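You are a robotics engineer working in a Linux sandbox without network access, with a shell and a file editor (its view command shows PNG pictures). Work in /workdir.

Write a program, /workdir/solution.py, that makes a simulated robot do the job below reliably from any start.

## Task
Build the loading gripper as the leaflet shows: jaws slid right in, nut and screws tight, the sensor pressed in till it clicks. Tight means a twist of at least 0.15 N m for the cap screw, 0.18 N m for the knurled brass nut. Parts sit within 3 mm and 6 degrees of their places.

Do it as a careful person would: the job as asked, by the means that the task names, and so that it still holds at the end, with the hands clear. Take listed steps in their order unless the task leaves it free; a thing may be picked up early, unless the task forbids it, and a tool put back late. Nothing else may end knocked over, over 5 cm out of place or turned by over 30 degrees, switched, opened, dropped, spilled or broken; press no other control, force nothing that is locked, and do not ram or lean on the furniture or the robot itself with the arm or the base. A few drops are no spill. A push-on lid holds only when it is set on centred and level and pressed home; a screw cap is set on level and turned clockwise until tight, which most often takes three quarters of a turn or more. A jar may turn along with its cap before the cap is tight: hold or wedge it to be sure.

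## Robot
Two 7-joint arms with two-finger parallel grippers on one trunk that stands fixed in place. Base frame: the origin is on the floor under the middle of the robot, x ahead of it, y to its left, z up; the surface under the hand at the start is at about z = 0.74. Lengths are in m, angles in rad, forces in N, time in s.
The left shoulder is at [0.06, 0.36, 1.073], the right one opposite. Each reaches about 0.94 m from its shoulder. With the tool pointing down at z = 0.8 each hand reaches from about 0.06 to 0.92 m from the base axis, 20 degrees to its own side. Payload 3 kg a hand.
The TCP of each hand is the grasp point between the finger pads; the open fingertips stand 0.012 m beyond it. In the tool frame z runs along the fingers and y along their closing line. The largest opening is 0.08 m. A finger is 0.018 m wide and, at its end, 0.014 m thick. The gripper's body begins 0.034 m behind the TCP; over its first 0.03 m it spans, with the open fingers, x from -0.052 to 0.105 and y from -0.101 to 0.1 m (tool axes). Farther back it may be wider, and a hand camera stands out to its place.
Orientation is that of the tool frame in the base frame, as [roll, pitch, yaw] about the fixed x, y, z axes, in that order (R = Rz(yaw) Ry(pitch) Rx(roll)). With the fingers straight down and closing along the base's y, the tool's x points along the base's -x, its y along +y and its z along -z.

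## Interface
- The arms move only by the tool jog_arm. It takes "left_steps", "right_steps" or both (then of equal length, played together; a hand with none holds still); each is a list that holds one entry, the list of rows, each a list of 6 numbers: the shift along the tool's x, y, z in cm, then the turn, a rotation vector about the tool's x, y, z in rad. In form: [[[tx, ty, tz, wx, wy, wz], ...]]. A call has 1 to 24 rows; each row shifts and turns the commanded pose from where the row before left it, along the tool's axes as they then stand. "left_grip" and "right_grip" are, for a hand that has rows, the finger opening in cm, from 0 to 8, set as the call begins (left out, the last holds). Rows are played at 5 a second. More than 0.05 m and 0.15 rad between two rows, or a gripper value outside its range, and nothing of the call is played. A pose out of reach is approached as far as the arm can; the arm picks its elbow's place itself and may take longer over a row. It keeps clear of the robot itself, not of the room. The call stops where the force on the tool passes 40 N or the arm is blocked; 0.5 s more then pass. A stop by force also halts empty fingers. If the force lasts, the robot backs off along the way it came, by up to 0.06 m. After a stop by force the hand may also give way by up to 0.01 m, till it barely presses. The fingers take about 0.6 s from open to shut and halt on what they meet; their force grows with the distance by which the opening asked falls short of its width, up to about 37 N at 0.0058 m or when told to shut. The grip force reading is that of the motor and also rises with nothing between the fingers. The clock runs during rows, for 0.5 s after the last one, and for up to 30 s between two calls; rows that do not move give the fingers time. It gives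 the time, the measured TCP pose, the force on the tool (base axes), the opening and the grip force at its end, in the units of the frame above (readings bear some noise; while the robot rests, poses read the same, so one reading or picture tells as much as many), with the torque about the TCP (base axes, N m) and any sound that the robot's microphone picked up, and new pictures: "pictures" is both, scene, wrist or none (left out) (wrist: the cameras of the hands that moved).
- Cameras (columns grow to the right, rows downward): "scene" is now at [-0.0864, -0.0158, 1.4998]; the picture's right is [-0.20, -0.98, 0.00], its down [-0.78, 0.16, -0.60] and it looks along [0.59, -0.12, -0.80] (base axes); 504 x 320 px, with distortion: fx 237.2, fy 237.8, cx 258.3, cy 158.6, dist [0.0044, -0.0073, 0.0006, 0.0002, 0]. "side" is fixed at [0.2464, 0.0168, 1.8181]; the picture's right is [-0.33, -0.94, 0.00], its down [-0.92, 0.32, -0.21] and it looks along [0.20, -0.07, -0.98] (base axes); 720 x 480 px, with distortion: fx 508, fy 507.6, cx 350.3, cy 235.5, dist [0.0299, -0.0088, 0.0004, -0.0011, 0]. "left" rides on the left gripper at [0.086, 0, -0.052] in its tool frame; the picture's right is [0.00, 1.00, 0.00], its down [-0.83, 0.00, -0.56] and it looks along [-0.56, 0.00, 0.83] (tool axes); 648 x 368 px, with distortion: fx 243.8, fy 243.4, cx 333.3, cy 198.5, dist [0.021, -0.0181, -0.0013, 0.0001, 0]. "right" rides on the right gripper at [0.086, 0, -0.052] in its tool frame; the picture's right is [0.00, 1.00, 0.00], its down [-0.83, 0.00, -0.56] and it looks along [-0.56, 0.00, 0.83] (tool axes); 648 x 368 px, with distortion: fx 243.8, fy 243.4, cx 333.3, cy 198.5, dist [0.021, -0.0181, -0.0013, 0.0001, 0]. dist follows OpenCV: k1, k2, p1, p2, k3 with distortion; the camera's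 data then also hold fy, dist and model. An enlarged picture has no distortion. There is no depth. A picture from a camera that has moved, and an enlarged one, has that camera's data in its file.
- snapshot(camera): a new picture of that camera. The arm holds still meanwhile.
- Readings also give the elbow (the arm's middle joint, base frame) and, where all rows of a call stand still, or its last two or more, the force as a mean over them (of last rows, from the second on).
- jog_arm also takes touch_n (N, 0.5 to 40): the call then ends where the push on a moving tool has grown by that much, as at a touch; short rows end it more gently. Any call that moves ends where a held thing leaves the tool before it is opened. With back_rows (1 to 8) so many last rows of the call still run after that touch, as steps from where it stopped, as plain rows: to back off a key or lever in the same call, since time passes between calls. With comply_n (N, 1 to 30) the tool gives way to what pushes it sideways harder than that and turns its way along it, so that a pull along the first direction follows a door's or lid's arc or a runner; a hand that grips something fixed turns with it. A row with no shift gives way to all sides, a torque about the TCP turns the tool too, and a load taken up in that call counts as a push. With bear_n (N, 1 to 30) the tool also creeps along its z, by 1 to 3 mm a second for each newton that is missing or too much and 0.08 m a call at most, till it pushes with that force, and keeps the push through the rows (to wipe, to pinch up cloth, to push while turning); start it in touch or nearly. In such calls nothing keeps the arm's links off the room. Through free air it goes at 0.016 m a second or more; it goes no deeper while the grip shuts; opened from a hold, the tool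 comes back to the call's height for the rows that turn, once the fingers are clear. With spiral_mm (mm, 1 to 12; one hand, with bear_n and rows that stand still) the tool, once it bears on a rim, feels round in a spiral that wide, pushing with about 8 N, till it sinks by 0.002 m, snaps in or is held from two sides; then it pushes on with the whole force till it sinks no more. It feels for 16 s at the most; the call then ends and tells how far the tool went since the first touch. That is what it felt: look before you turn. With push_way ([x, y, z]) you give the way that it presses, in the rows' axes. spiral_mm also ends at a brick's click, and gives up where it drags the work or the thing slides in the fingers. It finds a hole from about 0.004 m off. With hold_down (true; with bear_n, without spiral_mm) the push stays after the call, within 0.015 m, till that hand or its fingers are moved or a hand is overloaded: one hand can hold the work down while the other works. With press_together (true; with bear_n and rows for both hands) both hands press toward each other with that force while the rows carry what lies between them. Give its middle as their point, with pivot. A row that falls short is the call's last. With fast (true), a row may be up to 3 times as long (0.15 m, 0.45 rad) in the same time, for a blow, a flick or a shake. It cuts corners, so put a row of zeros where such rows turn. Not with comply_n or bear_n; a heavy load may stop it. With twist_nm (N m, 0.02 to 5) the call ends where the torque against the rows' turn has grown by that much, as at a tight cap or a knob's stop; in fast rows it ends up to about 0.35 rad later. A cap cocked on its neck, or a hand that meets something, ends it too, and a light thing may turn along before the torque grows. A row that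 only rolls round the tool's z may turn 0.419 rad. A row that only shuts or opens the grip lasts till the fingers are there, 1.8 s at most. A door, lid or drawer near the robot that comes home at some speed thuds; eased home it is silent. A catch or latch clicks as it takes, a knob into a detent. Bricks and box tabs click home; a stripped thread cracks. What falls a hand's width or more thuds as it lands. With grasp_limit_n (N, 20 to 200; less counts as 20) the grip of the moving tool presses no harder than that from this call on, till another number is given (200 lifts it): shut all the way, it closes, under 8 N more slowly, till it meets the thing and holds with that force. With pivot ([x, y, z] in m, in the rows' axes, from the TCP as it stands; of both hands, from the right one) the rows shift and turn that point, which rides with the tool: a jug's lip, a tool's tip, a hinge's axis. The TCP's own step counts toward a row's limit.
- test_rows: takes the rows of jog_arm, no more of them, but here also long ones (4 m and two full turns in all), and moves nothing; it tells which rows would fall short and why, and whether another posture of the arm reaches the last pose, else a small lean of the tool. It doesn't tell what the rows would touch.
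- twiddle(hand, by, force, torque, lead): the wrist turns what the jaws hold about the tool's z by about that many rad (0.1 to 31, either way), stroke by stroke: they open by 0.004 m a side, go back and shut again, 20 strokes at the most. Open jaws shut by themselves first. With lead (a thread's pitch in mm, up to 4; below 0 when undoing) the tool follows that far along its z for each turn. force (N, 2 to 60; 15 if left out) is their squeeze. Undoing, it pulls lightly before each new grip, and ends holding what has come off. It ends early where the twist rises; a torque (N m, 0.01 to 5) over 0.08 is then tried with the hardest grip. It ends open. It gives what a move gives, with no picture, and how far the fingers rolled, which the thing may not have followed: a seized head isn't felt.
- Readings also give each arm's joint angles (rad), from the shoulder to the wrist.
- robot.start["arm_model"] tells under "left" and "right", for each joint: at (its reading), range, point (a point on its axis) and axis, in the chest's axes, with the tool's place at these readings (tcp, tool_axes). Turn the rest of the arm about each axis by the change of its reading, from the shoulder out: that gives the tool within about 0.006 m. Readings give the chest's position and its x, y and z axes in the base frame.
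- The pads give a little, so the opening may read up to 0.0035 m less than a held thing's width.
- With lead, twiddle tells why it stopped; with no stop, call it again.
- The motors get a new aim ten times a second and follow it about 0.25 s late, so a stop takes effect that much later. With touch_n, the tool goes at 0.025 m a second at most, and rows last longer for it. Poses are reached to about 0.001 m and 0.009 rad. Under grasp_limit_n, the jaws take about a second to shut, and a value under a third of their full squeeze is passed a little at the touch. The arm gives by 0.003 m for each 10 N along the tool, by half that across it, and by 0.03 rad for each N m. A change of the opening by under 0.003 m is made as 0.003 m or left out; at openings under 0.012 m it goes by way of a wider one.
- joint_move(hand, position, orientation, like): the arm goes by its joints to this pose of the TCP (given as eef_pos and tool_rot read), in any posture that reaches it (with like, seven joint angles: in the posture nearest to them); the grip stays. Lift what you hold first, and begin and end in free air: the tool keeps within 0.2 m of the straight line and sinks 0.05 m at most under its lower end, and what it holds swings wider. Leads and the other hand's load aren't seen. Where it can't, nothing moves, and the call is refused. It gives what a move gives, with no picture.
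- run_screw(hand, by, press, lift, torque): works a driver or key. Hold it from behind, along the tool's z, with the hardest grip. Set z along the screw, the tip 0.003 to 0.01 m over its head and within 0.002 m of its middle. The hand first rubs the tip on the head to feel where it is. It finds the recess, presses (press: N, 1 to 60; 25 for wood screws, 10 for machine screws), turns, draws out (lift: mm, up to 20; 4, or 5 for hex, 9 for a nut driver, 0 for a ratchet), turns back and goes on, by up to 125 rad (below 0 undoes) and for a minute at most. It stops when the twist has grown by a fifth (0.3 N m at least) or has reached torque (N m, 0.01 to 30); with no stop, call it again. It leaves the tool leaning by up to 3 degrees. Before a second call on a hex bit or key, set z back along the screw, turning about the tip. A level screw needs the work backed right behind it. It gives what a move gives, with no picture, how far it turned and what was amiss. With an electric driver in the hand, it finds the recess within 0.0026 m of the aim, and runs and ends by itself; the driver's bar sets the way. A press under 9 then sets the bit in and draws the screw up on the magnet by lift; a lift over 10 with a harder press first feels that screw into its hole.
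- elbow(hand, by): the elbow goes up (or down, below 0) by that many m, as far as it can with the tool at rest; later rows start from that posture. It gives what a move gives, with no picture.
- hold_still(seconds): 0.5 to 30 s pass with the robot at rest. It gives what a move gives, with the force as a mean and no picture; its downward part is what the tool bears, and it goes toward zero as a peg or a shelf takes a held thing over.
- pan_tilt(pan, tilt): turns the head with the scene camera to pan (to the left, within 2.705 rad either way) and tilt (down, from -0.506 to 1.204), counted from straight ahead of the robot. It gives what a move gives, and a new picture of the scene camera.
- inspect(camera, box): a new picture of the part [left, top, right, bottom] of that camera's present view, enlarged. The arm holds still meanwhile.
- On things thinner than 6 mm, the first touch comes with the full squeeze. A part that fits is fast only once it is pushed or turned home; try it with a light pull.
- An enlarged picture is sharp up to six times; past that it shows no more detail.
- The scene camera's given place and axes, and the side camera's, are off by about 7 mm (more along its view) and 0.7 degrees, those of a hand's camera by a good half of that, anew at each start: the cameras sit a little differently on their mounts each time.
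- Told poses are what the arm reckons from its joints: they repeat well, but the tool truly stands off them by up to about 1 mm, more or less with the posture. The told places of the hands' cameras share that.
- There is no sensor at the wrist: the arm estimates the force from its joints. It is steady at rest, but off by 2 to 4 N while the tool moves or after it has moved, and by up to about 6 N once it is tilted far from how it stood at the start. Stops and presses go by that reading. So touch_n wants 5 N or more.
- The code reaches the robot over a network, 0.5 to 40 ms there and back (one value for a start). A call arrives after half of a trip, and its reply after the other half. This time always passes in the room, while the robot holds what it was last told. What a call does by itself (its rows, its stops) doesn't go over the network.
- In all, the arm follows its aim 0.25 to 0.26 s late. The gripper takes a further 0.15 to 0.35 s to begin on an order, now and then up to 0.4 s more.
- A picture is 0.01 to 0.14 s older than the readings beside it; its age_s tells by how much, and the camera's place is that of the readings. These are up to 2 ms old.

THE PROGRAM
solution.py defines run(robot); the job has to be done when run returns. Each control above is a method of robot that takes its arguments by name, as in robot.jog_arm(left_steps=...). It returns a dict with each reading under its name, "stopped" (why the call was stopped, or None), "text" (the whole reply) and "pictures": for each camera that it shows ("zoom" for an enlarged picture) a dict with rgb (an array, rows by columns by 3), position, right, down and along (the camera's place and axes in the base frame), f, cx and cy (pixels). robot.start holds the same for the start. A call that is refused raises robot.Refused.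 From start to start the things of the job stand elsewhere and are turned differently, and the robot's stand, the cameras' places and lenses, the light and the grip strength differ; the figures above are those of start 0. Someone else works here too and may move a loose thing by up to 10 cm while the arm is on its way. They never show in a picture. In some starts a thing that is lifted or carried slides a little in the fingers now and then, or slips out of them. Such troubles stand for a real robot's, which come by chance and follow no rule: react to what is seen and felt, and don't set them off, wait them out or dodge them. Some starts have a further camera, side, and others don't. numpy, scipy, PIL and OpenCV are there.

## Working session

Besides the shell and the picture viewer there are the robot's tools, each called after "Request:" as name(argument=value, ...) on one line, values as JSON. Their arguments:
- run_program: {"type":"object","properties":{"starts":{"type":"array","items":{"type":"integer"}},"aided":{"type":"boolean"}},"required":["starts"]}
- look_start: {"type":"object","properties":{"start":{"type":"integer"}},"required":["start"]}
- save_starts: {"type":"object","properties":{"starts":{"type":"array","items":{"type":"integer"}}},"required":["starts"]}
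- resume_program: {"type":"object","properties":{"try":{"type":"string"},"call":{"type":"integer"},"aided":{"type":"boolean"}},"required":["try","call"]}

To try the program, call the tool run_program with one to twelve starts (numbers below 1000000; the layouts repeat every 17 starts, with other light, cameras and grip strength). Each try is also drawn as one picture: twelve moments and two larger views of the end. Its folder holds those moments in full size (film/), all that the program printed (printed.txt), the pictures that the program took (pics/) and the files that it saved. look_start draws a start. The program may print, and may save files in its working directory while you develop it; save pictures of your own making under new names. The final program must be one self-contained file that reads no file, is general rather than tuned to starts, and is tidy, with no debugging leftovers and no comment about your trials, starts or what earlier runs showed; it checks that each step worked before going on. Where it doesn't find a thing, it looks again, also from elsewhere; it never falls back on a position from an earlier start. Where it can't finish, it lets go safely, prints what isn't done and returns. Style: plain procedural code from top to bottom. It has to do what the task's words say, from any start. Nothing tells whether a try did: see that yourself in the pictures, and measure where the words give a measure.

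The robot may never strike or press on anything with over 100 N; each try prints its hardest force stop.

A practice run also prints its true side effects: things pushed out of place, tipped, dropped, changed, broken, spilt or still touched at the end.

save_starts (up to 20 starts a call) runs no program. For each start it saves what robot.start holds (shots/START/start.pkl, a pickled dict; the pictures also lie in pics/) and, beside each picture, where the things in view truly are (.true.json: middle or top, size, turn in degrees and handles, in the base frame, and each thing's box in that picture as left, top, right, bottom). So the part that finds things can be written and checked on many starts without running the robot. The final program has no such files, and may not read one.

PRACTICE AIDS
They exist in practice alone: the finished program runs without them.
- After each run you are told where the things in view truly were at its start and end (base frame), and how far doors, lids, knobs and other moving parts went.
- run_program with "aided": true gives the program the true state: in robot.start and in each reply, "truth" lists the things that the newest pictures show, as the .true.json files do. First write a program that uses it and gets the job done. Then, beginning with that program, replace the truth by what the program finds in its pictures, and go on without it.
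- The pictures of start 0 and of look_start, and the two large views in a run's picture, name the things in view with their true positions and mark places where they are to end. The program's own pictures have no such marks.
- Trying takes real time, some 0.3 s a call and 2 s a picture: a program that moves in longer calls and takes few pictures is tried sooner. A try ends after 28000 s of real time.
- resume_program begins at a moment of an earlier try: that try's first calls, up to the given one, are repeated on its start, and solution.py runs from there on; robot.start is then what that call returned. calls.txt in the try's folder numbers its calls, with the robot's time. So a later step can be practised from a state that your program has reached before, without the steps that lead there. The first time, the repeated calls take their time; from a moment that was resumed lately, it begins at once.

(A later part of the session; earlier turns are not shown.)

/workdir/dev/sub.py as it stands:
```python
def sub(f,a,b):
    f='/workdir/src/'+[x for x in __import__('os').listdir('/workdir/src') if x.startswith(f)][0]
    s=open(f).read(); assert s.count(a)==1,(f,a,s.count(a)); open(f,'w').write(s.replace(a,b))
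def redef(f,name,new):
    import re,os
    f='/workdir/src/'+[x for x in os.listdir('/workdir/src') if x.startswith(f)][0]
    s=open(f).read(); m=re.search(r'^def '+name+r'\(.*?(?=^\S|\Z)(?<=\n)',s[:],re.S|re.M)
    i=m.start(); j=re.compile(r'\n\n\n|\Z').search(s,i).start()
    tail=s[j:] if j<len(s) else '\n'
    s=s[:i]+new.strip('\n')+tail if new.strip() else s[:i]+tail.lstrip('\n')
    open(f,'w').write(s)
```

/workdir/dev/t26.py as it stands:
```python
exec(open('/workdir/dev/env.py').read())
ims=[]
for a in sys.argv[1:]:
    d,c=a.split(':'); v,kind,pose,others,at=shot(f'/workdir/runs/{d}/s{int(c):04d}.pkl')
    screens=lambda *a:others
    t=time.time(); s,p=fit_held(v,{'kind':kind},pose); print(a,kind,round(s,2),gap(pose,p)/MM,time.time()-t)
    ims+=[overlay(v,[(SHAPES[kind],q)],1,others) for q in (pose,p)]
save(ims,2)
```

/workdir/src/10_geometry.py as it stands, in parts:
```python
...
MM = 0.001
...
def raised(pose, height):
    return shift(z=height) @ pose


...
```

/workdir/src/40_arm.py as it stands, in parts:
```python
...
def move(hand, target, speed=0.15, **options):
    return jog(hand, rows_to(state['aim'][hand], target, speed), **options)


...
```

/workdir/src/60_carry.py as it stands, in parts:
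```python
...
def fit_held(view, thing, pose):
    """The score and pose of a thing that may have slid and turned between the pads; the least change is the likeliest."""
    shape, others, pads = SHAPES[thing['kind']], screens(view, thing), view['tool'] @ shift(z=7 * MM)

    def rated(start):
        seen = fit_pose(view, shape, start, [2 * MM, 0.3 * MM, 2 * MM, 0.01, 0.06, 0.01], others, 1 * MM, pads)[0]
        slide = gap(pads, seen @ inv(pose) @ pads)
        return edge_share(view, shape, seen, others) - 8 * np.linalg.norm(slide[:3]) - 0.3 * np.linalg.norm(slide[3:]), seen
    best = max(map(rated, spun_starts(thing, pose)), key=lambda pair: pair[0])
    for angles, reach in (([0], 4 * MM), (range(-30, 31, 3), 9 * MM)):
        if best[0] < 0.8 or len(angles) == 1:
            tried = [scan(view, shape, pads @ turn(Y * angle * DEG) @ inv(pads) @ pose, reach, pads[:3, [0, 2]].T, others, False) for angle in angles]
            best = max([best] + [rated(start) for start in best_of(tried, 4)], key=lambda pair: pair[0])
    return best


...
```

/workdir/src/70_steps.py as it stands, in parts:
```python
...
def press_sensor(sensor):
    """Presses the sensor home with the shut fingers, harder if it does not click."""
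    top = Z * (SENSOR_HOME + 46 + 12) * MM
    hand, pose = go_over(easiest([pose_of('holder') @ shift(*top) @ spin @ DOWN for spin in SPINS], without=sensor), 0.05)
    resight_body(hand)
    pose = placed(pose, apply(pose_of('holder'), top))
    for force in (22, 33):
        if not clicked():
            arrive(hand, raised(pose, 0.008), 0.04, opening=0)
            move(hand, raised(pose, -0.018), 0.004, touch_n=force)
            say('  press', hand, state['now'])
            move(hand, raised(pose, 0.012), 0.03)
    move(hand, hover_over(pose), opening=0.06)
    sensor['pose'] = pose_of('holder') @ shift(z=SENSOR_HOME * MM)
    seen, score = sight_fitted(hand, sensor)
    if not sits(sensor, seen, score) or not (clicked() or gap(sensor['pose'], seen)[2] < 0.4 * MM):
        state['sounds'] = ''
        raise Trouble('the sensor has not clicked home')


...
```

```bash
cd /workdir; sed -n 490,507p runs/049_start34/log.txt | cut -c1-300; sed -n 805,818p runs/049_start34/calls.txt | cut -c1-400; grep -n "  held" runs/049_start*/log.txt | awk '$(NF-1)<0.7' | cut -c1-200
```

```text
[1249 c795]   body [-0.112 -0.046  0.078 -0.    -0.     1.803] 0.93
[1249 c796]   base holder [ 0.099  0.529  0.119  0.239  1.229 -0.002] 0.81
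[1249 c797]   held [-0.106 -0.012  0.106  0.36   0.036 -0.384] 0.88 15.0
[1251 c798]   arrive [ 0.061 -0.21  -0.214 -1.971 -0.728 -2.43 ]
[1254 c799]   creep [ 0.428 -0.592  0.276 -2.513 -0.719 -1.061] [1.2 0.7 1.6] 
[1255 c800]   creep [-0.055 -0.488  0.351 -2.513 -0.719 -1.061] [ 0.4 -0.2  0.5] 
[1256 c801]   creep [ 0.162 -0.101  0.409 -2.513 -0.719 -1.061] [0.5 1.4 0.2] 
[1260 c806]   body [-0.112 -0.032 -0.359 -0.    -0.    -0.012] 0.91
[1260 c807]   fitted sensor [-0.383  0.421 -0.678  3.229  2.312 -0.   ] 0.85
[1260 c807] CHECKPOINT sensor in
[1267 c811]   body [-0.405  0.169  0.183 -0.     0.    -0.578] 0.91
[1269 c812]   arrive [ 0.119  0.322 -0.559  3.592 -0.001  3.504]
[1274 c813] STOP jog_arm stopped in row 19 (right hand): the force on the tool passed its limit at 40 N (the readings are from after the stop); the commanded pose is now the measured one
[1274 c813] HEARD ['heard: snap']
[1274 c813]   press [509.8  18.6 836.6] -90 lean 0.1 F [0.4 0.5 1.3] T [-0.03  0.05 -0.01] w 0.009 0.3 ['heard: snap', 'stops so far: 1, the hardest at 40 N', 'stopped in row 19 (right hand): the force on the tool passed its limit at 40 N (the readings are from after the stop); the commanded pose is
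[1277 c817]   body [-0.091  0.47   0.054 -0.     0.    -2.488] 0.92
[1277 c818]   fitted sensor [ 0.317  0.128  0.096  1.124 -1.514 -0.   ] 0.87
[1277 c818] CHECKPOINT the sensor
805 1260.5 s hold_still
806 1260.5 s inspect
807 1260.6 s inspect
808 1264.8 s joint_move
809 1266.4 s joint_move
810 1267.4 s hold_still
811 1267.4 s inspect
812 1269.2 s jog_arm
813 1273.5 s jog_arm
814 1274.4 s jog_arm
815 1276.0 s jog_arm
816 1277.1 s hold_still
817 1277.1 s inspect
818 1277.2 s inspect
runs/049_start34/log.txt:528:[1306 c846]   held [ 0.594 -0.125 -0.619  5.298 18.459  2.04 ] 0.49 17.7
runs/049_start34/log.txt:530:[1310 c850]   held [  0.541   0.142   1.926 -15.849  79.142   0.628] 0.6 17.7
runs/049_start38/log.txt:343:[936 c535]   held [  1.029   0.092  -0.619  -3.436 -20.608   3.436] 0.69 12.1
runs/049_start41/log.txt:563:[1374 c911]   held [-0.92   0.205  0.321 -0.77   2.936 -2.875] 0.49 14.399999999999999
runs/049_start41/log.txt:566:[1382 c916]   held [-0.161  0.03   0.169 -0.068  3.749 -0.292] 0.39 14.399999999999999
runs/049_start41/log.txt:572:[1392 c923]   held [  -0.547   -0.209   -2.427   -2.304 -306.764   -4.585] 0.35 14.399999999999999
runs/049_start43/log.txt:555:[1392 c885]   held [ 0.45   0.049 -0.785  5.706 12.167 -3.346] 0.49 17.5
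runs/049_start43/log.txt:557:[1395 c889]   held [  -0.44    -0.254   -3.48   -14.186 -139.085   11.987] 0.53 17.5
```

```bash
cd /workdir; sed -n 550,580p runs/049_start41/log.txt | cut -c1-250; python3 dev/t26.py 049_start41:911 049_start41:916 049_start41:923
```

```text
[1336 c886]   grip 17.9 30.2 [ 0.6 -0.6 -0.5]
[1341 c888] put down sensor [ 0.47  -0.038  0.753] [ 0.  0. -1.] [-0.997  0.    -0.076]
[1346 c889]   creep [ 0.117 -0.475  1.3   -0.407 -0.    -1.138] [ 1.2 -0.8 -0.4] stopped in row 20 (right hand): the force on the tool change
[1353 c896] closer sensor [ 0.47  -0.039  0.749] [('table', False, 0.751, 0.71), ('table', True, 0.75, 0.62)]
[1353 c896] found sensor [ 0.47  -0.039  0.749] -106 0.71
[1353 c896] plan sensor left to fitted 3.9 [ 0.47  -0.039  0.749] tilts [19, 75] grip [ 6.761  0.    38.812]
[1363 c901]   sight sensor [ 0.277 -0.74  -0.02   0.28  -0.205  0.021] 0.9
[1365 c902]   arrive [-0.909 -0.501  0.213 -3.033  2.901  1.585]
[1366 c904]   sight sensor [-0.189  0.364  0.135  0.648 -1.344  0.049] 0.92
[1367 c905]   arrive [-0.376 -0.32   0.203 -2.819  3.246  2.199]
[1368 c906]   creep [-0.705 -0.331  0.222 -3.151  2.244  1.257] [-0.9 -0.3 -0.7] 
[1370 c907]   creep [-0.49  -0.388  0.253 -2.49   2.248  3.145] [-0.8 -0.5 -0.2] 
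[1371 c908]   grip 14.8 30.5 [-0.5 -0.2 -0.8]
[1374 c911]   held [-0.92   0.205  0.321 -0.77   2.936 -2.875] 0.49 14.399999999999999
[1382 c914]   body [ 0.365 -0.347  0.071  0.    -0.     4.335] 0.94
[1382 c915]   base holder [ 0.339  0.03   0.135 -0.024  0.195 -0.001] 0.75
[1382 c916]   held [-0.161  0.03   0.169 -0.068  3.749 -0.292] 0.39 14.399999999999999
[1384 c917]   arrive [ 0.047 -0.142 -0.081 -1.391 -4.528 -0.953]
[1386 c918]   creep [-0.929  0.043  0.911 -1.39  -6.528 -0.919] [-5.5  1.4  2. ] 
[1387 c919]   creep [-0.291  1.271  5.161 -4.356 -4.525 -0.685] [-9.1  7.9  4.7] 
[1387 c919] TROUBLE it does not go down 
[1390 c920]   creep [ 0.462 -1.952 -6.268  3.035  2.004  0.226] [-2.6 -0.1 -4.5] 
[1392 c923]   held [  -0.547   -0.209   -2.427   -2.304 -306.764   -4.585] 0.35 14.399999999999999
[1400 c924] put down sensor [0.485 0.238 0.753] [ 0.  0. -1.] [ 0.999  0.001 -0.038]
[1402 c925]   creep [-0.275  0.027 37.899 -0.59  -4.    -1.238] [-1.2  0.6 -1. ] stopped in row 12 (left hand): the force on the tool changed
[1404 c926]   creep [-0.677  0.159 37.498 -0.59  -4.    -1.238] [-0.8  0.4 -1.6] stopped in row 4 (left hand): the force on the tool changed 
[1413 c933] closer sensor [0.509 0.254 0.749] [('table', False, 0.751, 0.72), ('table', True, 0.751, 0.62)]
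[1413 c933] found sensor [0.509 0.254 0.749] -151 0.72
[1413 c933] plan sensor left to fitted 3.0 [0.509 0.254 0.749] tilts [42, 52] grip [-8.69   0.    37.996]
[1419 c937]   sight sensor [ 0.435 -0.527 -0.327 -3.051 -0.601 -0.232] 0.77
[1421 c938]   arrive [-0.08   0.292  0.759  4.836 -0.685 -1.389]
049_start41:911 sensor 0.5 [ 0.179 -0.25   0.09  -5.056 -3.058  0.015] 0.27783846855163574
049_start41:916 sensor 0.39 [-0.003  0.034 -0.104  0.786 -1.005  0.007] 0.22035884857177734
049_start41:923 sensor 0.46 [-0.318 -0.075 -0.264 -1.264  2.717 -0.069] 0.30266809463500977
```

View /workdir/v/a.png

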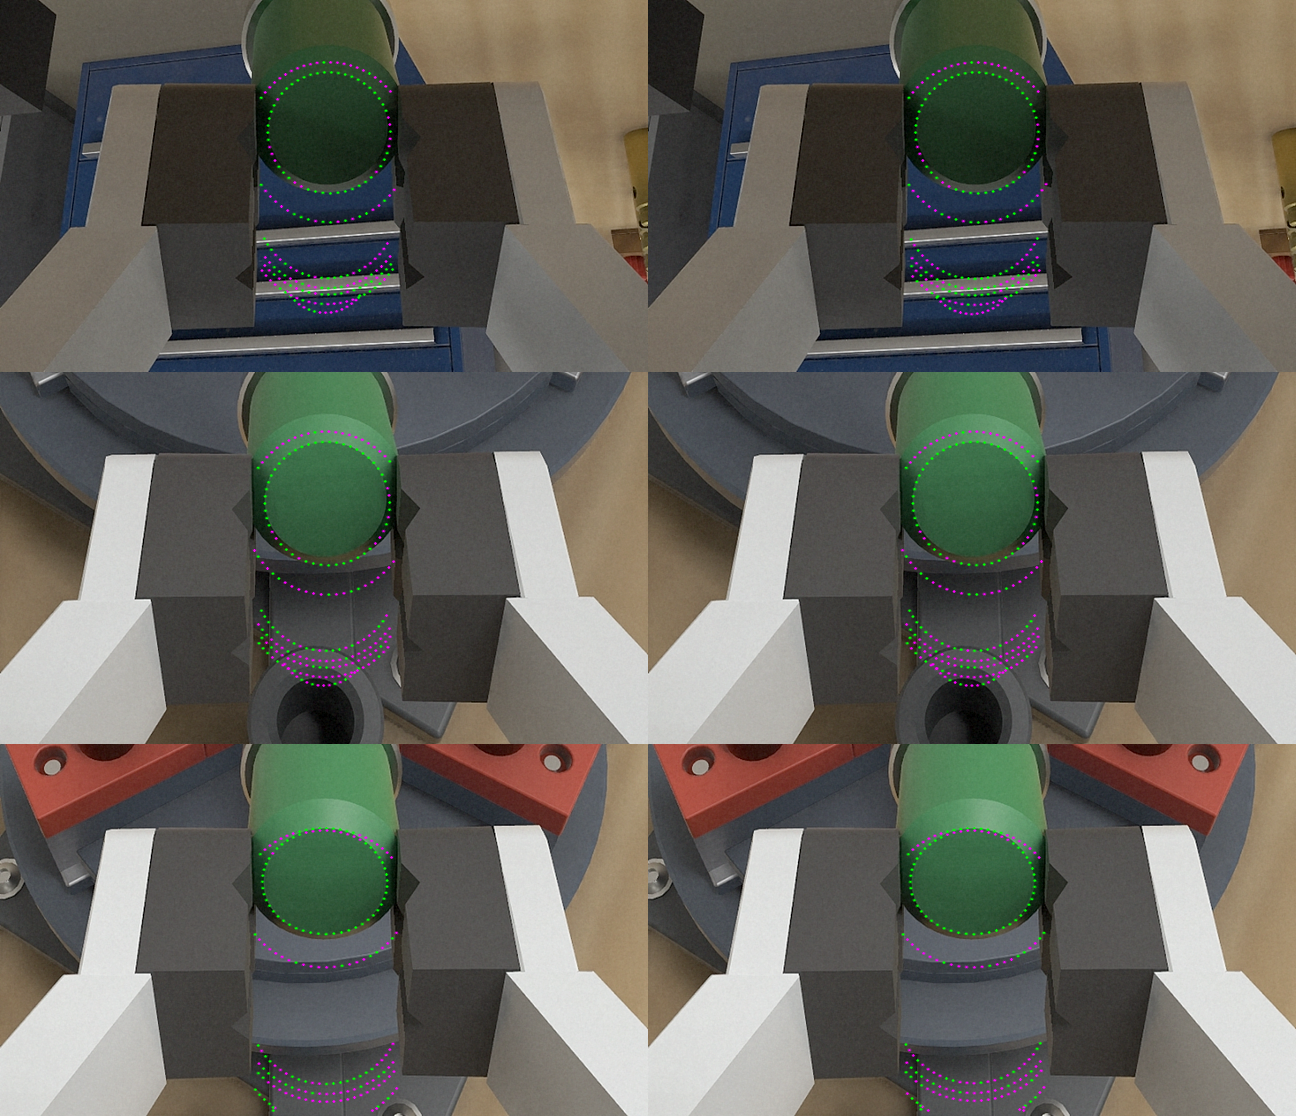

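```bash
cd /workdir; cp -r src old/src_049; cat > /tmp/e.py <<'EOF'
exec(open('dev/sub.py').read())
sub('60',"""    for angles, reach in (([0], 4 * MM), (range(-30, 31, 3), 9 * MM)):
        if best[0] < 0.8 or len(angles) == 1:
""","""    for enough, angles, reach in ((1, [0], 4 * MM), (0.8, range(-30, 31, 3), 9 * MM), (0.55, range(-110, 111, 4), 5 * MM)):
        if best[0] < enough:
""")
EOF
python3 /tmp/e.py; cat dev/env.py | head -40; python3 dev/t26.py 049_start41:911 049_start41:916 049_start41:923 049_start34:846 049_start43:885 049_start43:889
```

```text
import sys,glob,pickle,time,json,os
for f in sorted(glob.glob('/workdir/src/[0-9]*.py')): exec(compile(open(f).read(),f,'exec'))
np.set_printoptions(precision=3,suppress=True,linewidth=170)
NAMES={'base jaw':'jaw','gripper finger':'finger','bronze ring':'ring','blue buffer':'buffer','pusher star':'star','cap screw':'screw','knurled brass nut':'nut','green sensor':'sensor','screw rack':'rack','key stand':'key'}
def survey(n):
    f=sorted(glob.glob(f'/workdir/runs/*_start{n}/survey.pkl'))[-1]
    o,t=pickle.load(open(f,'rb')); vs=[]
    for s in o:
        v=make_view(s['pic']); v.update(hand=s['hand'],tool=s['tool'],opening=0.08); vs.append(v)
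    return vs,[(NAMES[x['name']],np.array(x['centre']),x) for x in t if x['name'] in NAMES]
def save(ims,cols,W=None,name='a'):
    if W: ims=[cv2.resize(i,(W,i.shape[0]*W//i.shape[1]),interpolation=cv2.INTER_AREA if W<i.shape[1] else cv2.INTER_CUBIC) for i in ims]
    H=max(i.shape[0] for i in ims); Wm=max(i.shape[1] for i in ims); ims=[cv2.copyMakeBorder(i,0,H-i.shape[0],0,Wm-i.shape[1],0) for i in ims]
    while len(ims)%cols: ims.append(np.zeros_like(ims[0]))
    cv2.imwrite(f'/workdir/v/{name}.png',np.vstack([np.hstack(ims[i:i+cols]) for i in range(0,len(ims),cols)]))
def overlay(view,items,z=2,others=()):
    im=cv2.resize((255*(view['rgb'][...,::-1]/255)**0.8).astype(np.uint8),None,fx=z,fy=z,interpolation=cv2.INTER_CUBIC)
    for shape,pose in items:
        p,t=seen_edges(view,shape,pose,others)
        if len(p):
            px,n,o,s=find_edges(view,pose,p,t,3); m,w=choose_edges(o,s,1.0)
            for (u,v),mm,ww in zip(px,m,w):
                cv2.circle(im,(int(((u+.5)*z-.5)*16),int(((v+.5)*z-.5)*16)),12,(0,255,0) if abs(mm)<1.5 and ww>.1 else (255,0,255),-1,cv2.LINE_AA,4)
    return im
def note(*a): print(*a)
def keep(*a): pass
def restore(f):
    d,st,tr=pickle.load(open(f,'rb')); state.update(st); state['now']=st['start']; state.setdefault('doubted',[]); return d,tr
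def prep(v):
    w=make_view(dict(rgb=v['rgb'],right=X,down=Y,along=Z,position=Z,f=v['f'],cx=0,cy=0)); w.update(v); return w
def shot(f):
    v,kind,pose,things,held=pickle.load(open(f,'rb')); v=prep(v)
    near=min([t for t in things if t[0]==kind],key=lambda t:np.linalg.norm((t[1]-pose)[:3,3])+(t[2]!='hand')*(v['hand'] in held and held[v['hand']][0]==kind))
    others=[hand_solid(v)]+[(SHAPES[k],p if a!='hand' else v['tool']@held[v['hand']][1]) for k,p,a in things if p is not near[1] and (a!='hand' or v['hand'] in held)]
    return v,kind,pose,others,near[2]
def topdown(extra=(),box=(0.25,0.95,-0.55,0.55),z=0.75):
    r=np.zeros(RELIEF_SIZE,np.uint16)
    for t in state['things']:
        if t['at']!='hand':
            (i,j),p=relief_patch(t); w=r[i:i+p.shape[0],j:j+p.shape[1]]; np.maximum(w,p,out=w)
049_start41:911 sensor 0.5 [ 0.179 -0.25   0.09  -5.056 -3.058  0.015] 0.5136663913726807
049_start41:916 sensor 0.52 [-34.979  -0.398  11.254  -6.548 816.658   0.976] 0.5459764003753662
049_start41:923 sensor 0.46 [-0.318 -0.075 -0.264 -1.264  2.717 -0.069] 0.6605613231658936
049_start34:846 key 0.51 [-0.    -0.038  0.019 -0.293 -0.166 -0.359] 0.5012812614440918
049_start43:885 key 0.51 [ 0.185 -0.075 -0.014 -0.781 -1.376  0.083] 0.513735294342041
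049_start43:889 key 0.76 [-9.328  0.564 -1.733  4.293 95.808  4.691] 0.28020620346069336
```

View /workdir/v/a.png

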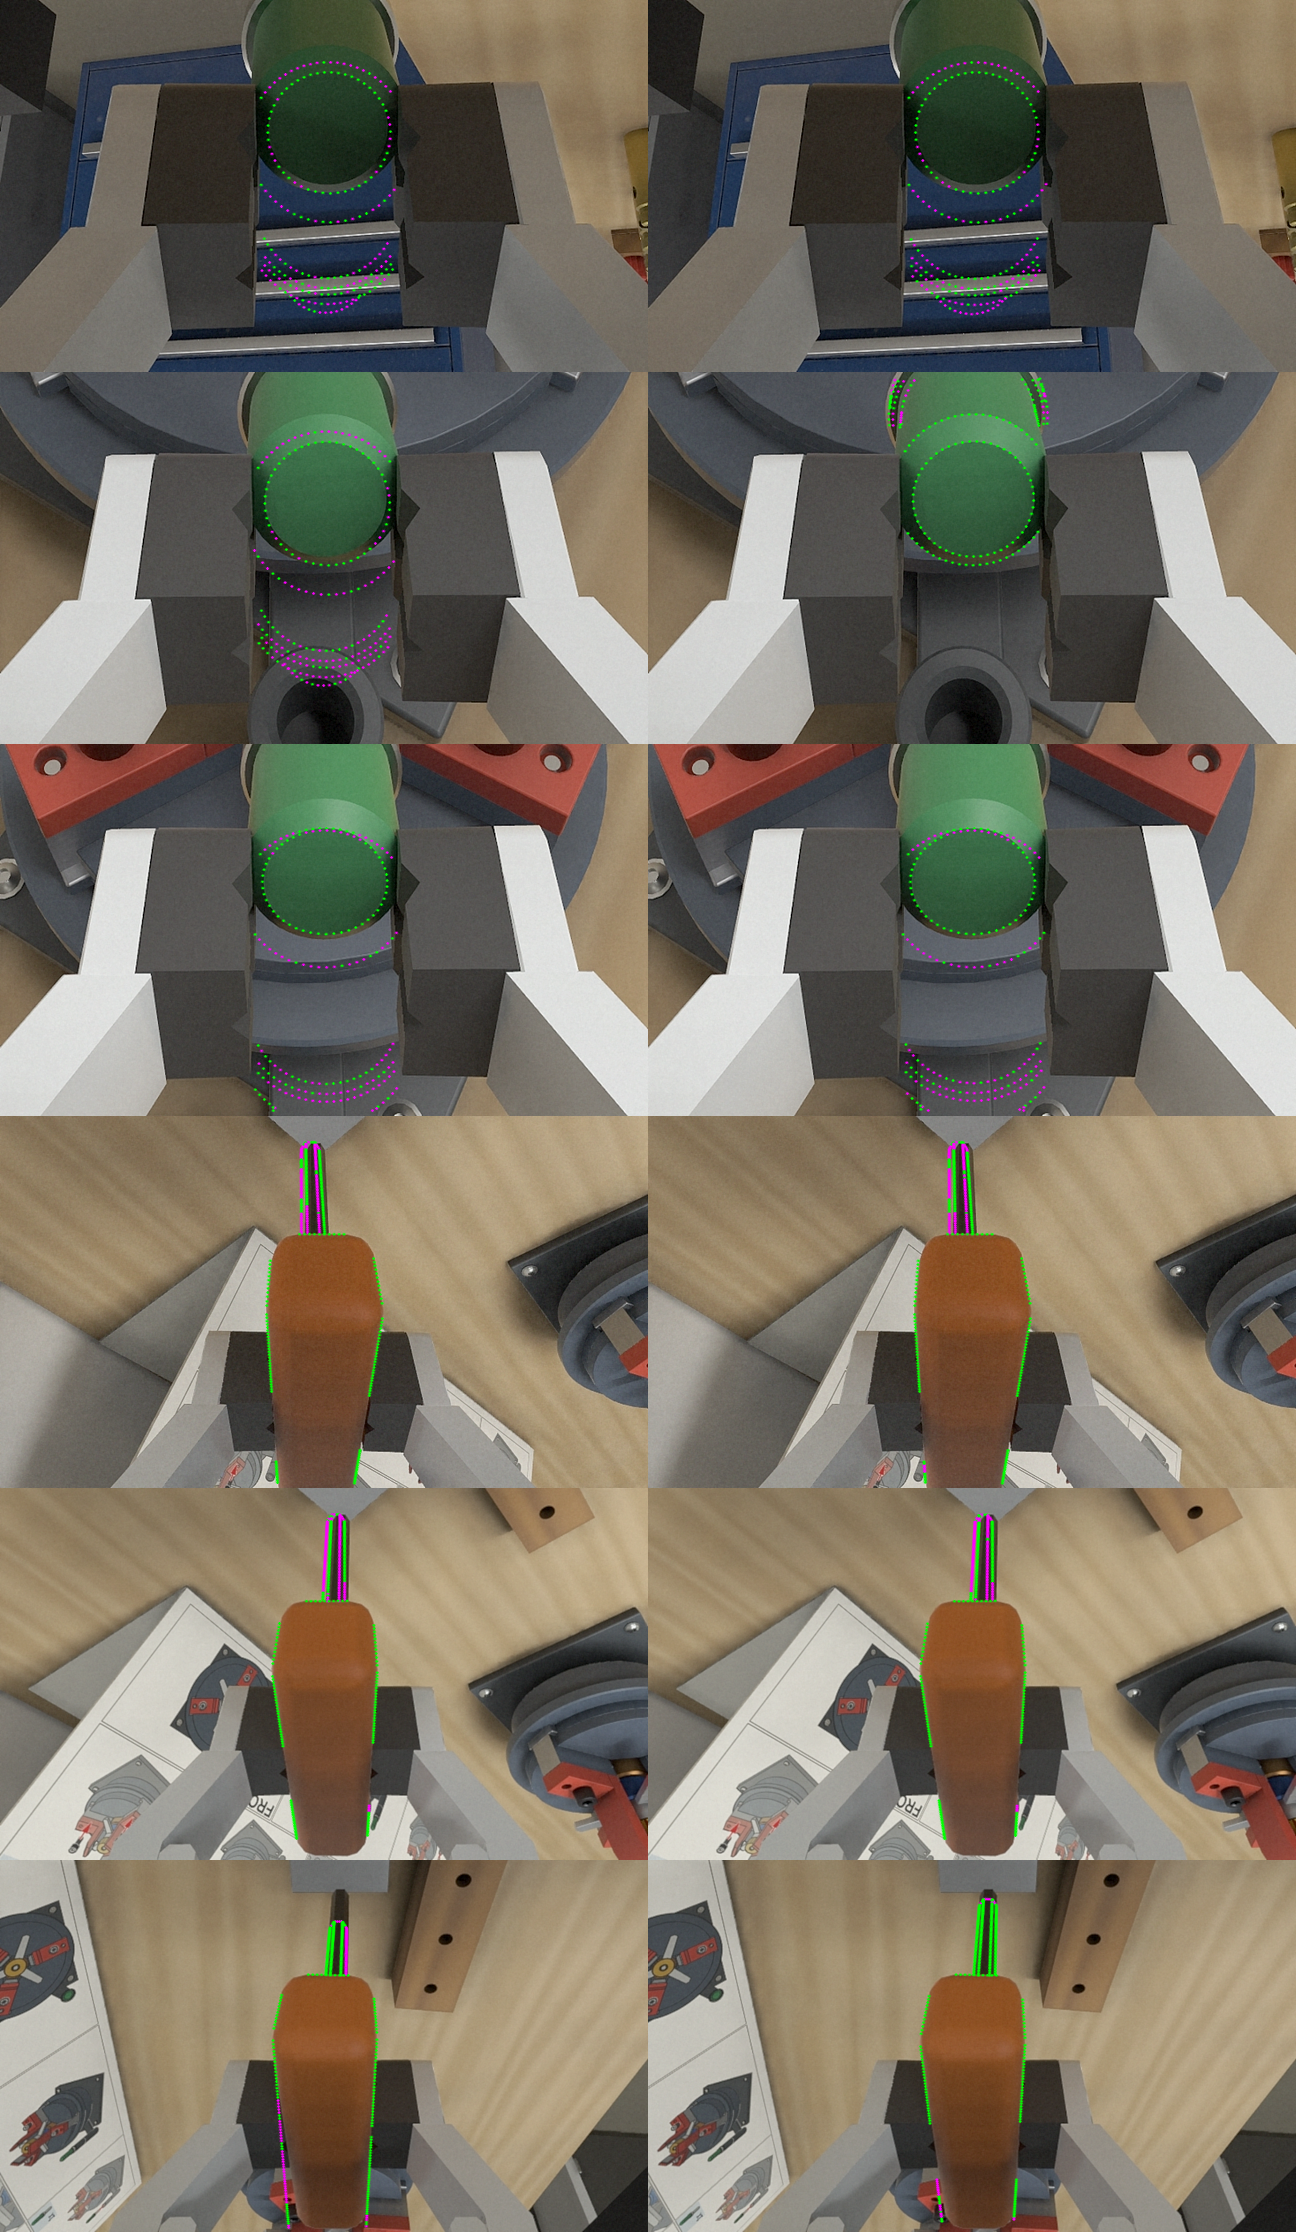

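```bash
cd /workdir; cat > /tmp/e.py <<'EOF'
exec(open('dev/sub.py').read())
sub('60',"- 0.3 * np.linalg.norm(slide[3:]), seen","- 0.3 * min(np.linalg.norm(slide[3:]), 0.4), seen")
sub('70',"""            move(hand, raised(pose, -0.018), 0.004, touch_n=force)
""","""            move(hand, raised(pose, -(5 + 0.3 * force) * MM), 0.001 + force / 8500, touch_n=force)
""")
EOF
python3 /tmp/e.py; python3 dev/t26.py 049_start41:911 049_start41:916 049_start41:923 049_start34:846 049_start43:885 049_start34:850; python3 -c "
for f in (22,33): print((8+5+0.3*f)/((0.001+f/8500)*200))"
```

```text
049_start41:911 sensor 0.59 [   36.608     0.772    31.578    16.022 -1345.499    16.689] 0.5273613929748535
049_start41:916 sensor 0.64 [-34.979  -0.398  11.254  -6.548 816.658   0.976] 0.5117282867431641
049_start41:923 sensor 0.46 [-0.318 -0.075 -0.264 -1.264  2.717 -0.069] 0.5981621742248535
049_start34:846 key 0.51 [-0.    -0.038  0.019 -0.293 -0.166 -0.359] 0.46573638916015625
049_start43:885 key 0.51 [ 0.185 -0.075 -0.014 -0.781 -1.376  0.083] 0.444133996963501
049_start34:850 key 0.89 [  7.23    0.265   2.14    2.217 -76.03    2.23 ] 0.07103824615478516
27.311475409836067
23.451807228915662
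```

View /workdir/v/a.png

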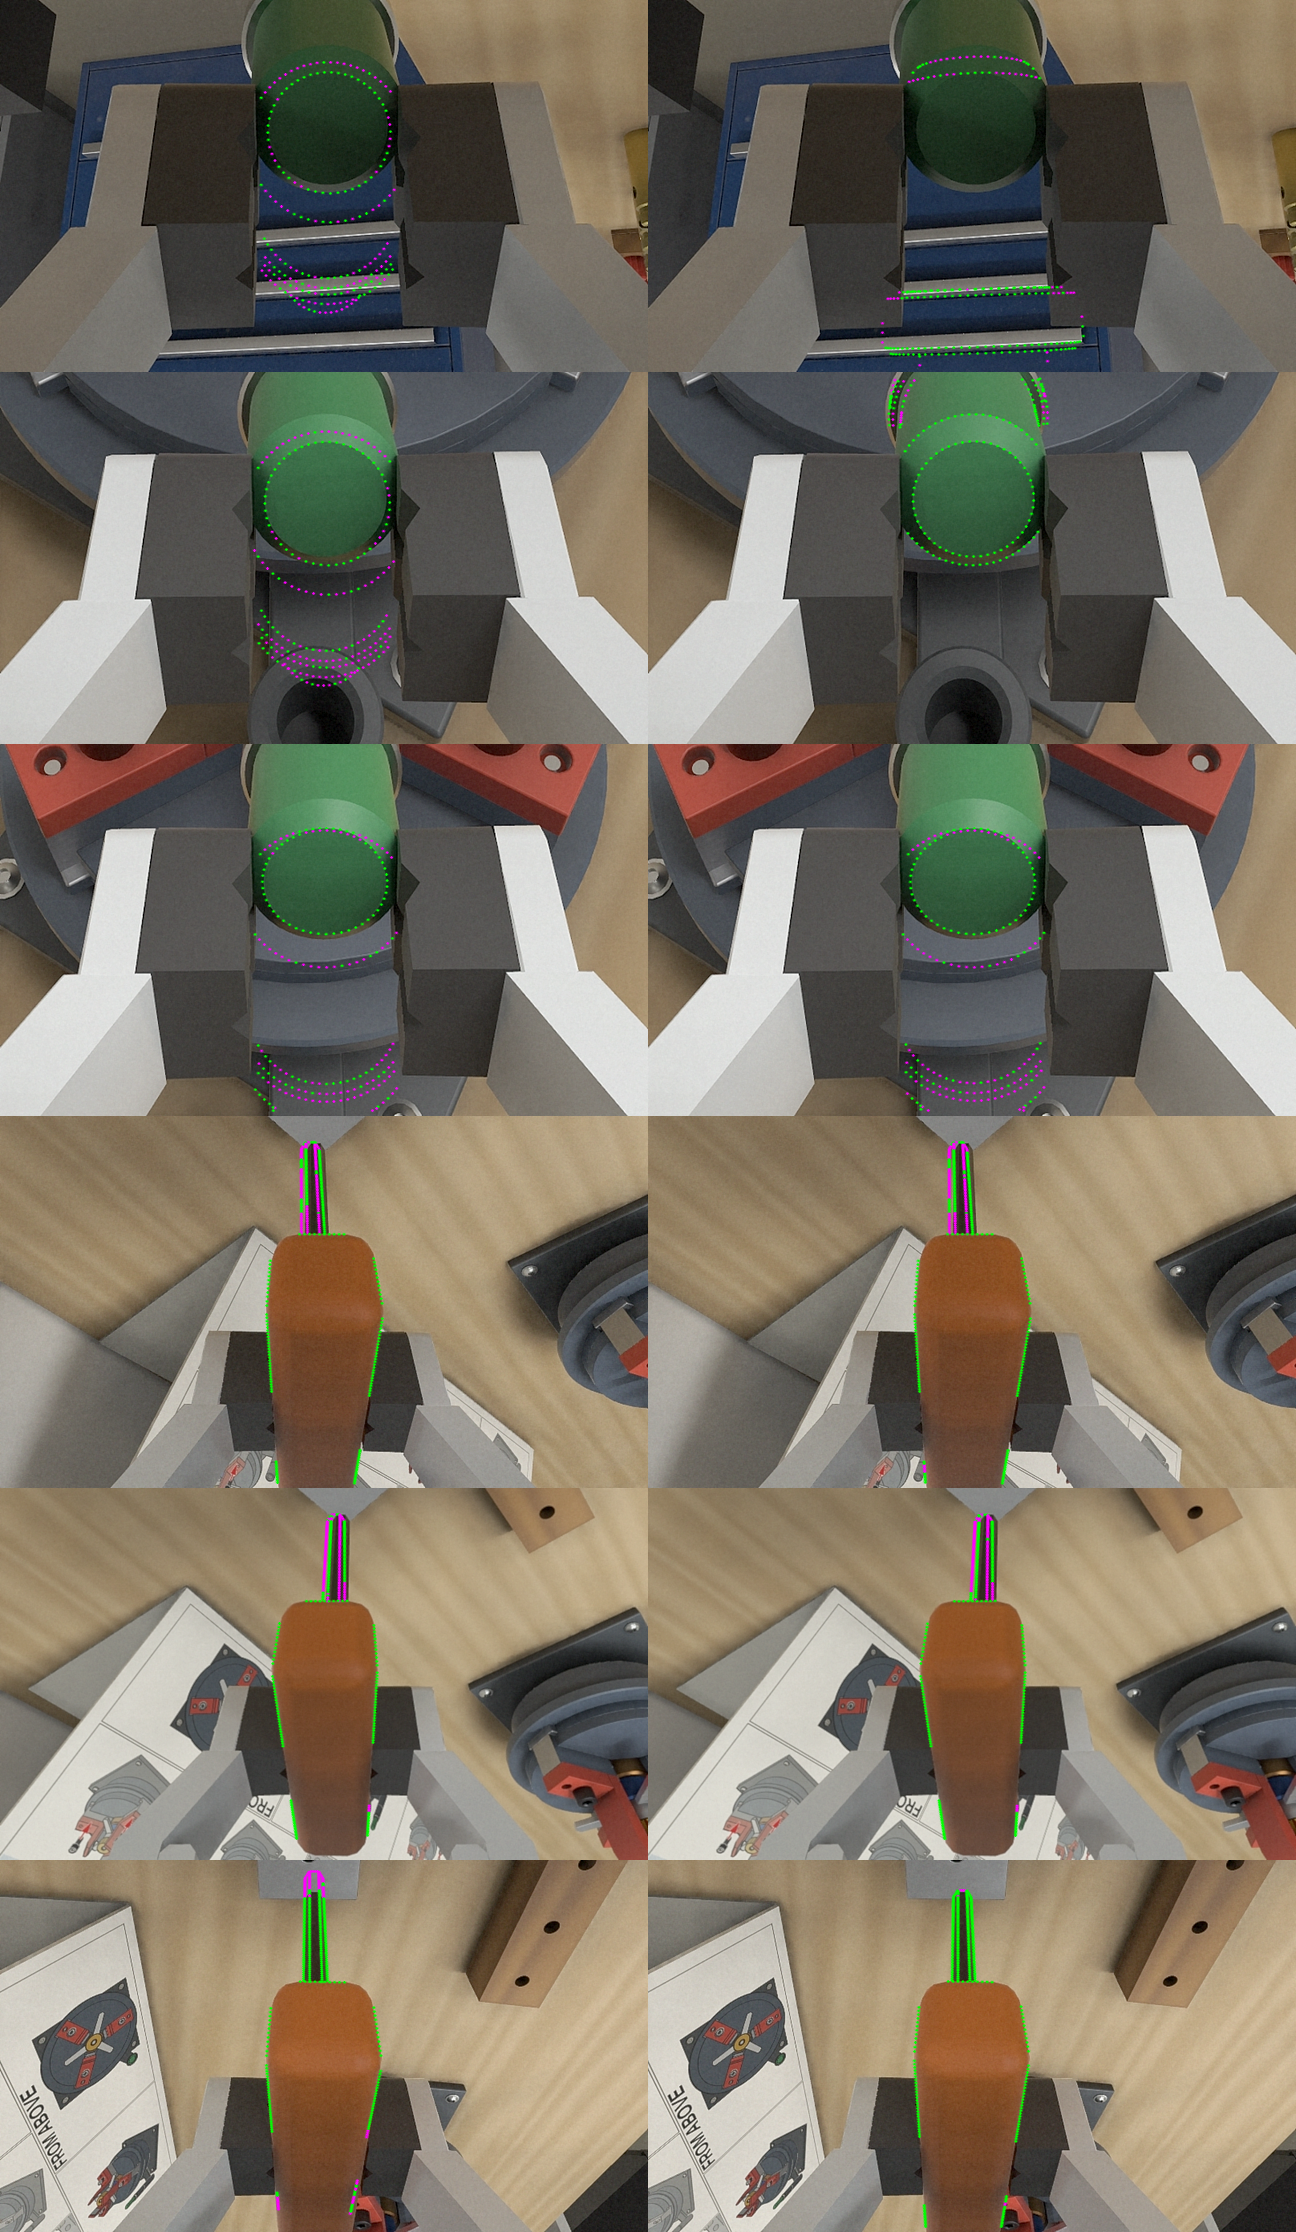

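```bash
cd /workdir; cp old/src_049/60_carry.py src/60_carry.py; sed -n 512,545p runs/049_start34/log.txt | cut -c1-220; echo; sed -n 540,572p runs/049_start43/log.txt | cut -c1-220
```

```text
[1289 c826]   body [ 0.109  0.229 -0.54  -0.    -0.    -0.965] 0.88
[1289 c827]   slider finger [-0.202 -0.528 -1.066 -1.223  0.439 -3.625] 0.8
[1289 c827] jaw 1 out -0.3498560076789503
[1293 c830]   body [ 0.078 -0.116  0.33   0.     0.     0.342] 0.88
[1293 c831]   slider finger [-0.172  0.166 -0.112  1.444 -1.447  7.372] 0.66
[1293 c832]   slider finger [ 0.057  0.236 -0.542  1.534  0.187 11.348] 0.65
[1293 c832] jaw 2 out -0.5462786483680995
[1293 c832] CHECKPOINT checking the jaws
[1293 c832] plan key right to stand 0.21 [ 0.652 -0.345  0.798] tilts [0, 0] grip [ 0.   0.  98.4]
[1296 c836]   sight key [ 1.778 -3.834 -1.489  1.882  2.811 -3.039] 0.89
[1298 c837]   arrive [-0.294  0.252 -0.622  0.935  1.7    0.655]
[1299 c839]   sight key [ 0.011 -0.224  0.586  1.365  0.183 -4.187] 0.94
[1300 c840]   arrive [ 0.019  0.004 -0.308 -0.418  1.911 -3.157]
[1301 c841]   creep [ 0.144  0.16  -0.217 -0.418  1.911 -3.157] [-0.1  0.3  1.1] 
[1302 c842]   creep [ 0.284  0.175  0.283 -0.418  1.911 -3.157] [0.4 0.  0.8] 
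[1303 c843]   grip 17.7 28.0 [-2.3  1.6  1. ]
[1306 c846]   held [ 0.594 -0.125 -0.619  5.298 18.459  2.04 ] 0.49 17.7
[1310 c849]   base stand [-0.573 -0.573  0.078  0.059 -0.425 -2.151] 0.82
[1310 c850]   held [  0.541   0.142   1.926 -15.849  79.142   0.628] 0.6 17.7
[1310 c850] TROUBLE the key has slid in the fingers 
[1312 c851]   creep [-0.026  0.199  0.199 -0.     2.    -0.007] [-0.2  0.2 -0.7] 
[1315 c854]   held [ -0.257   0.013  -1.859  -0.738 -71.119   0.186] 0.87 17.7
[1315 c854] onward key right to stand 0.13
[1317 c857]   base stand [-0.     0.105  0.047  0.214 -0.383 -0.39 ] 0.82
[1317 c858]   held [ -0.217   0.028  -0.156   0.259 -11.072  -0.899] 0.95 17.7
[1319 c859]   arrive [ 0.287  0.436  0.088  1.437 -0.18   2.957]
[1321 c860]   creep [ 0.175  0.522  0.089  1.437 -0.18   2.957] [-0.1 -0.2  0.6] 
[1323 c861]   creep [-0.705  0.303  0.008  1.44   1.82   2.934] [ 0.4 -0.1  1.9] 
[1324 c862]   creep [-0.503  0.332  0.203  1.439  0.82   2.946] [0.7 0.6 0.6] 
[1329 c867]   sight key [ 4.423  0.172 -0.949  0.121  1.151 -2.518] 0.8
[1329 c867] CHECKPOINT putting the key back

[1367 c865]   slider finger [-0.634  0.398 -0.924  1.387  0.207  2.323] 0.78
[1367 c865] jaw 1 out -0.8246819814203693
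[1374 c868]   body [ 0.584  0.047  0.136 -0.    -0.    -2.934] 0.84
[1374 c869]   slider finger [-0.035  0.499 -0.544 -0.734 -0.986 16.626] 0.65
[1374 c870]   slider finger [-0.09   0.533 -0.595 -0.205 -0.442 14.564] 0.67
[1374 c870] jaw 2 out -1.1730191040848423
[1374 c870] CHECKPOINT checking the jaws
[1374 c870] plan key right to stand 0.52 [ 0.63  -0.372  0.799] tilts [0, 0] grip [ 0.   0.  98.4]
[1382 c875]   sight key [ 1.606 -2.333 -1.364  1.559  2.378 -1.436] 0.96
[1384 c876]   arrive [-0.403 -0.204 -0.215 -2.192  0.204  1.927]
[1384 c878]   sight key [-0.108  0.443  0.14   0.829  1.242 -0.898] 0.97
[1385 c879]   arrive [-0.154  0.335  0.444 -3.019  3.447  2.819]
[1387 c880]   creep [-0.233  0.397  0.568 -3.019  3.447  2.819] [-1.8  0.   5.6] 
[1388 c881]   creep [-0.296  0.315 -0.332 -3.019  3.447  2.819] [-1.2  0.8  5.7] 
[1389 c882]   grip 17.5 39.3 [-1.5  0.9  5.4]
[1392 c885]   held [ 0.45   0.049 -0.785  5.706 12.167 -3.346] 0.49 17.5
[1395 c888]   base stand [-0.213 -0.354  0.434 -0.207  0.956 -1.799] 0.78
[1395 c889]   held [  -0.44    -0.254   -3.48   -14.186 -139.085   11.987] 0.53 17.5
[1395 c889] TROUBLE the key has slid in the fingers 
[1398 c890]   creep [ 0.195 -0.782  0.102  0.     0.     0.   ] [0.2 1.3 1.5] 
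[1400 c893]   held [  1.401   0.4     3.141  -3.218 146.991 -13.003] 0.91 17.5
[1400 c893] onward key right to stand 0.13
[1403 c896]   base stand [ 0.175  0.077  0.52   0.405  1.109 -1.049] 0.75
[1403 c897]   held [ -0.264  -0.03   -0.039   1.283 -10.177   0.281] 0.88 17.5
[1405 c898]   arrive [ 0.377  0.225 -0.263 -1.274  1.972 -1.72 ]
[1407 c899]   creep [ 0.253  0.525  0.634 -1.274  1.972 -1.72 ] [-0.7  0.3  4.3] 
[1409 c900]   creep [ 0.281  0.218  0.038 -1.263  1.987 -0.72 ] [-0.6  0.2  5. ] 
[1410 c901]   creep [ 0.178  0.316  0.738 -1.263  1.987 -0.72 ] [-0.7 -0.1  5.1] 
[1414 c906]   sight key [-0.175 -0.462 -0.928 -0.204 -0.274 -1.76 ] 0.97
[1414 c906] CHECKPOINT putting the key back
```

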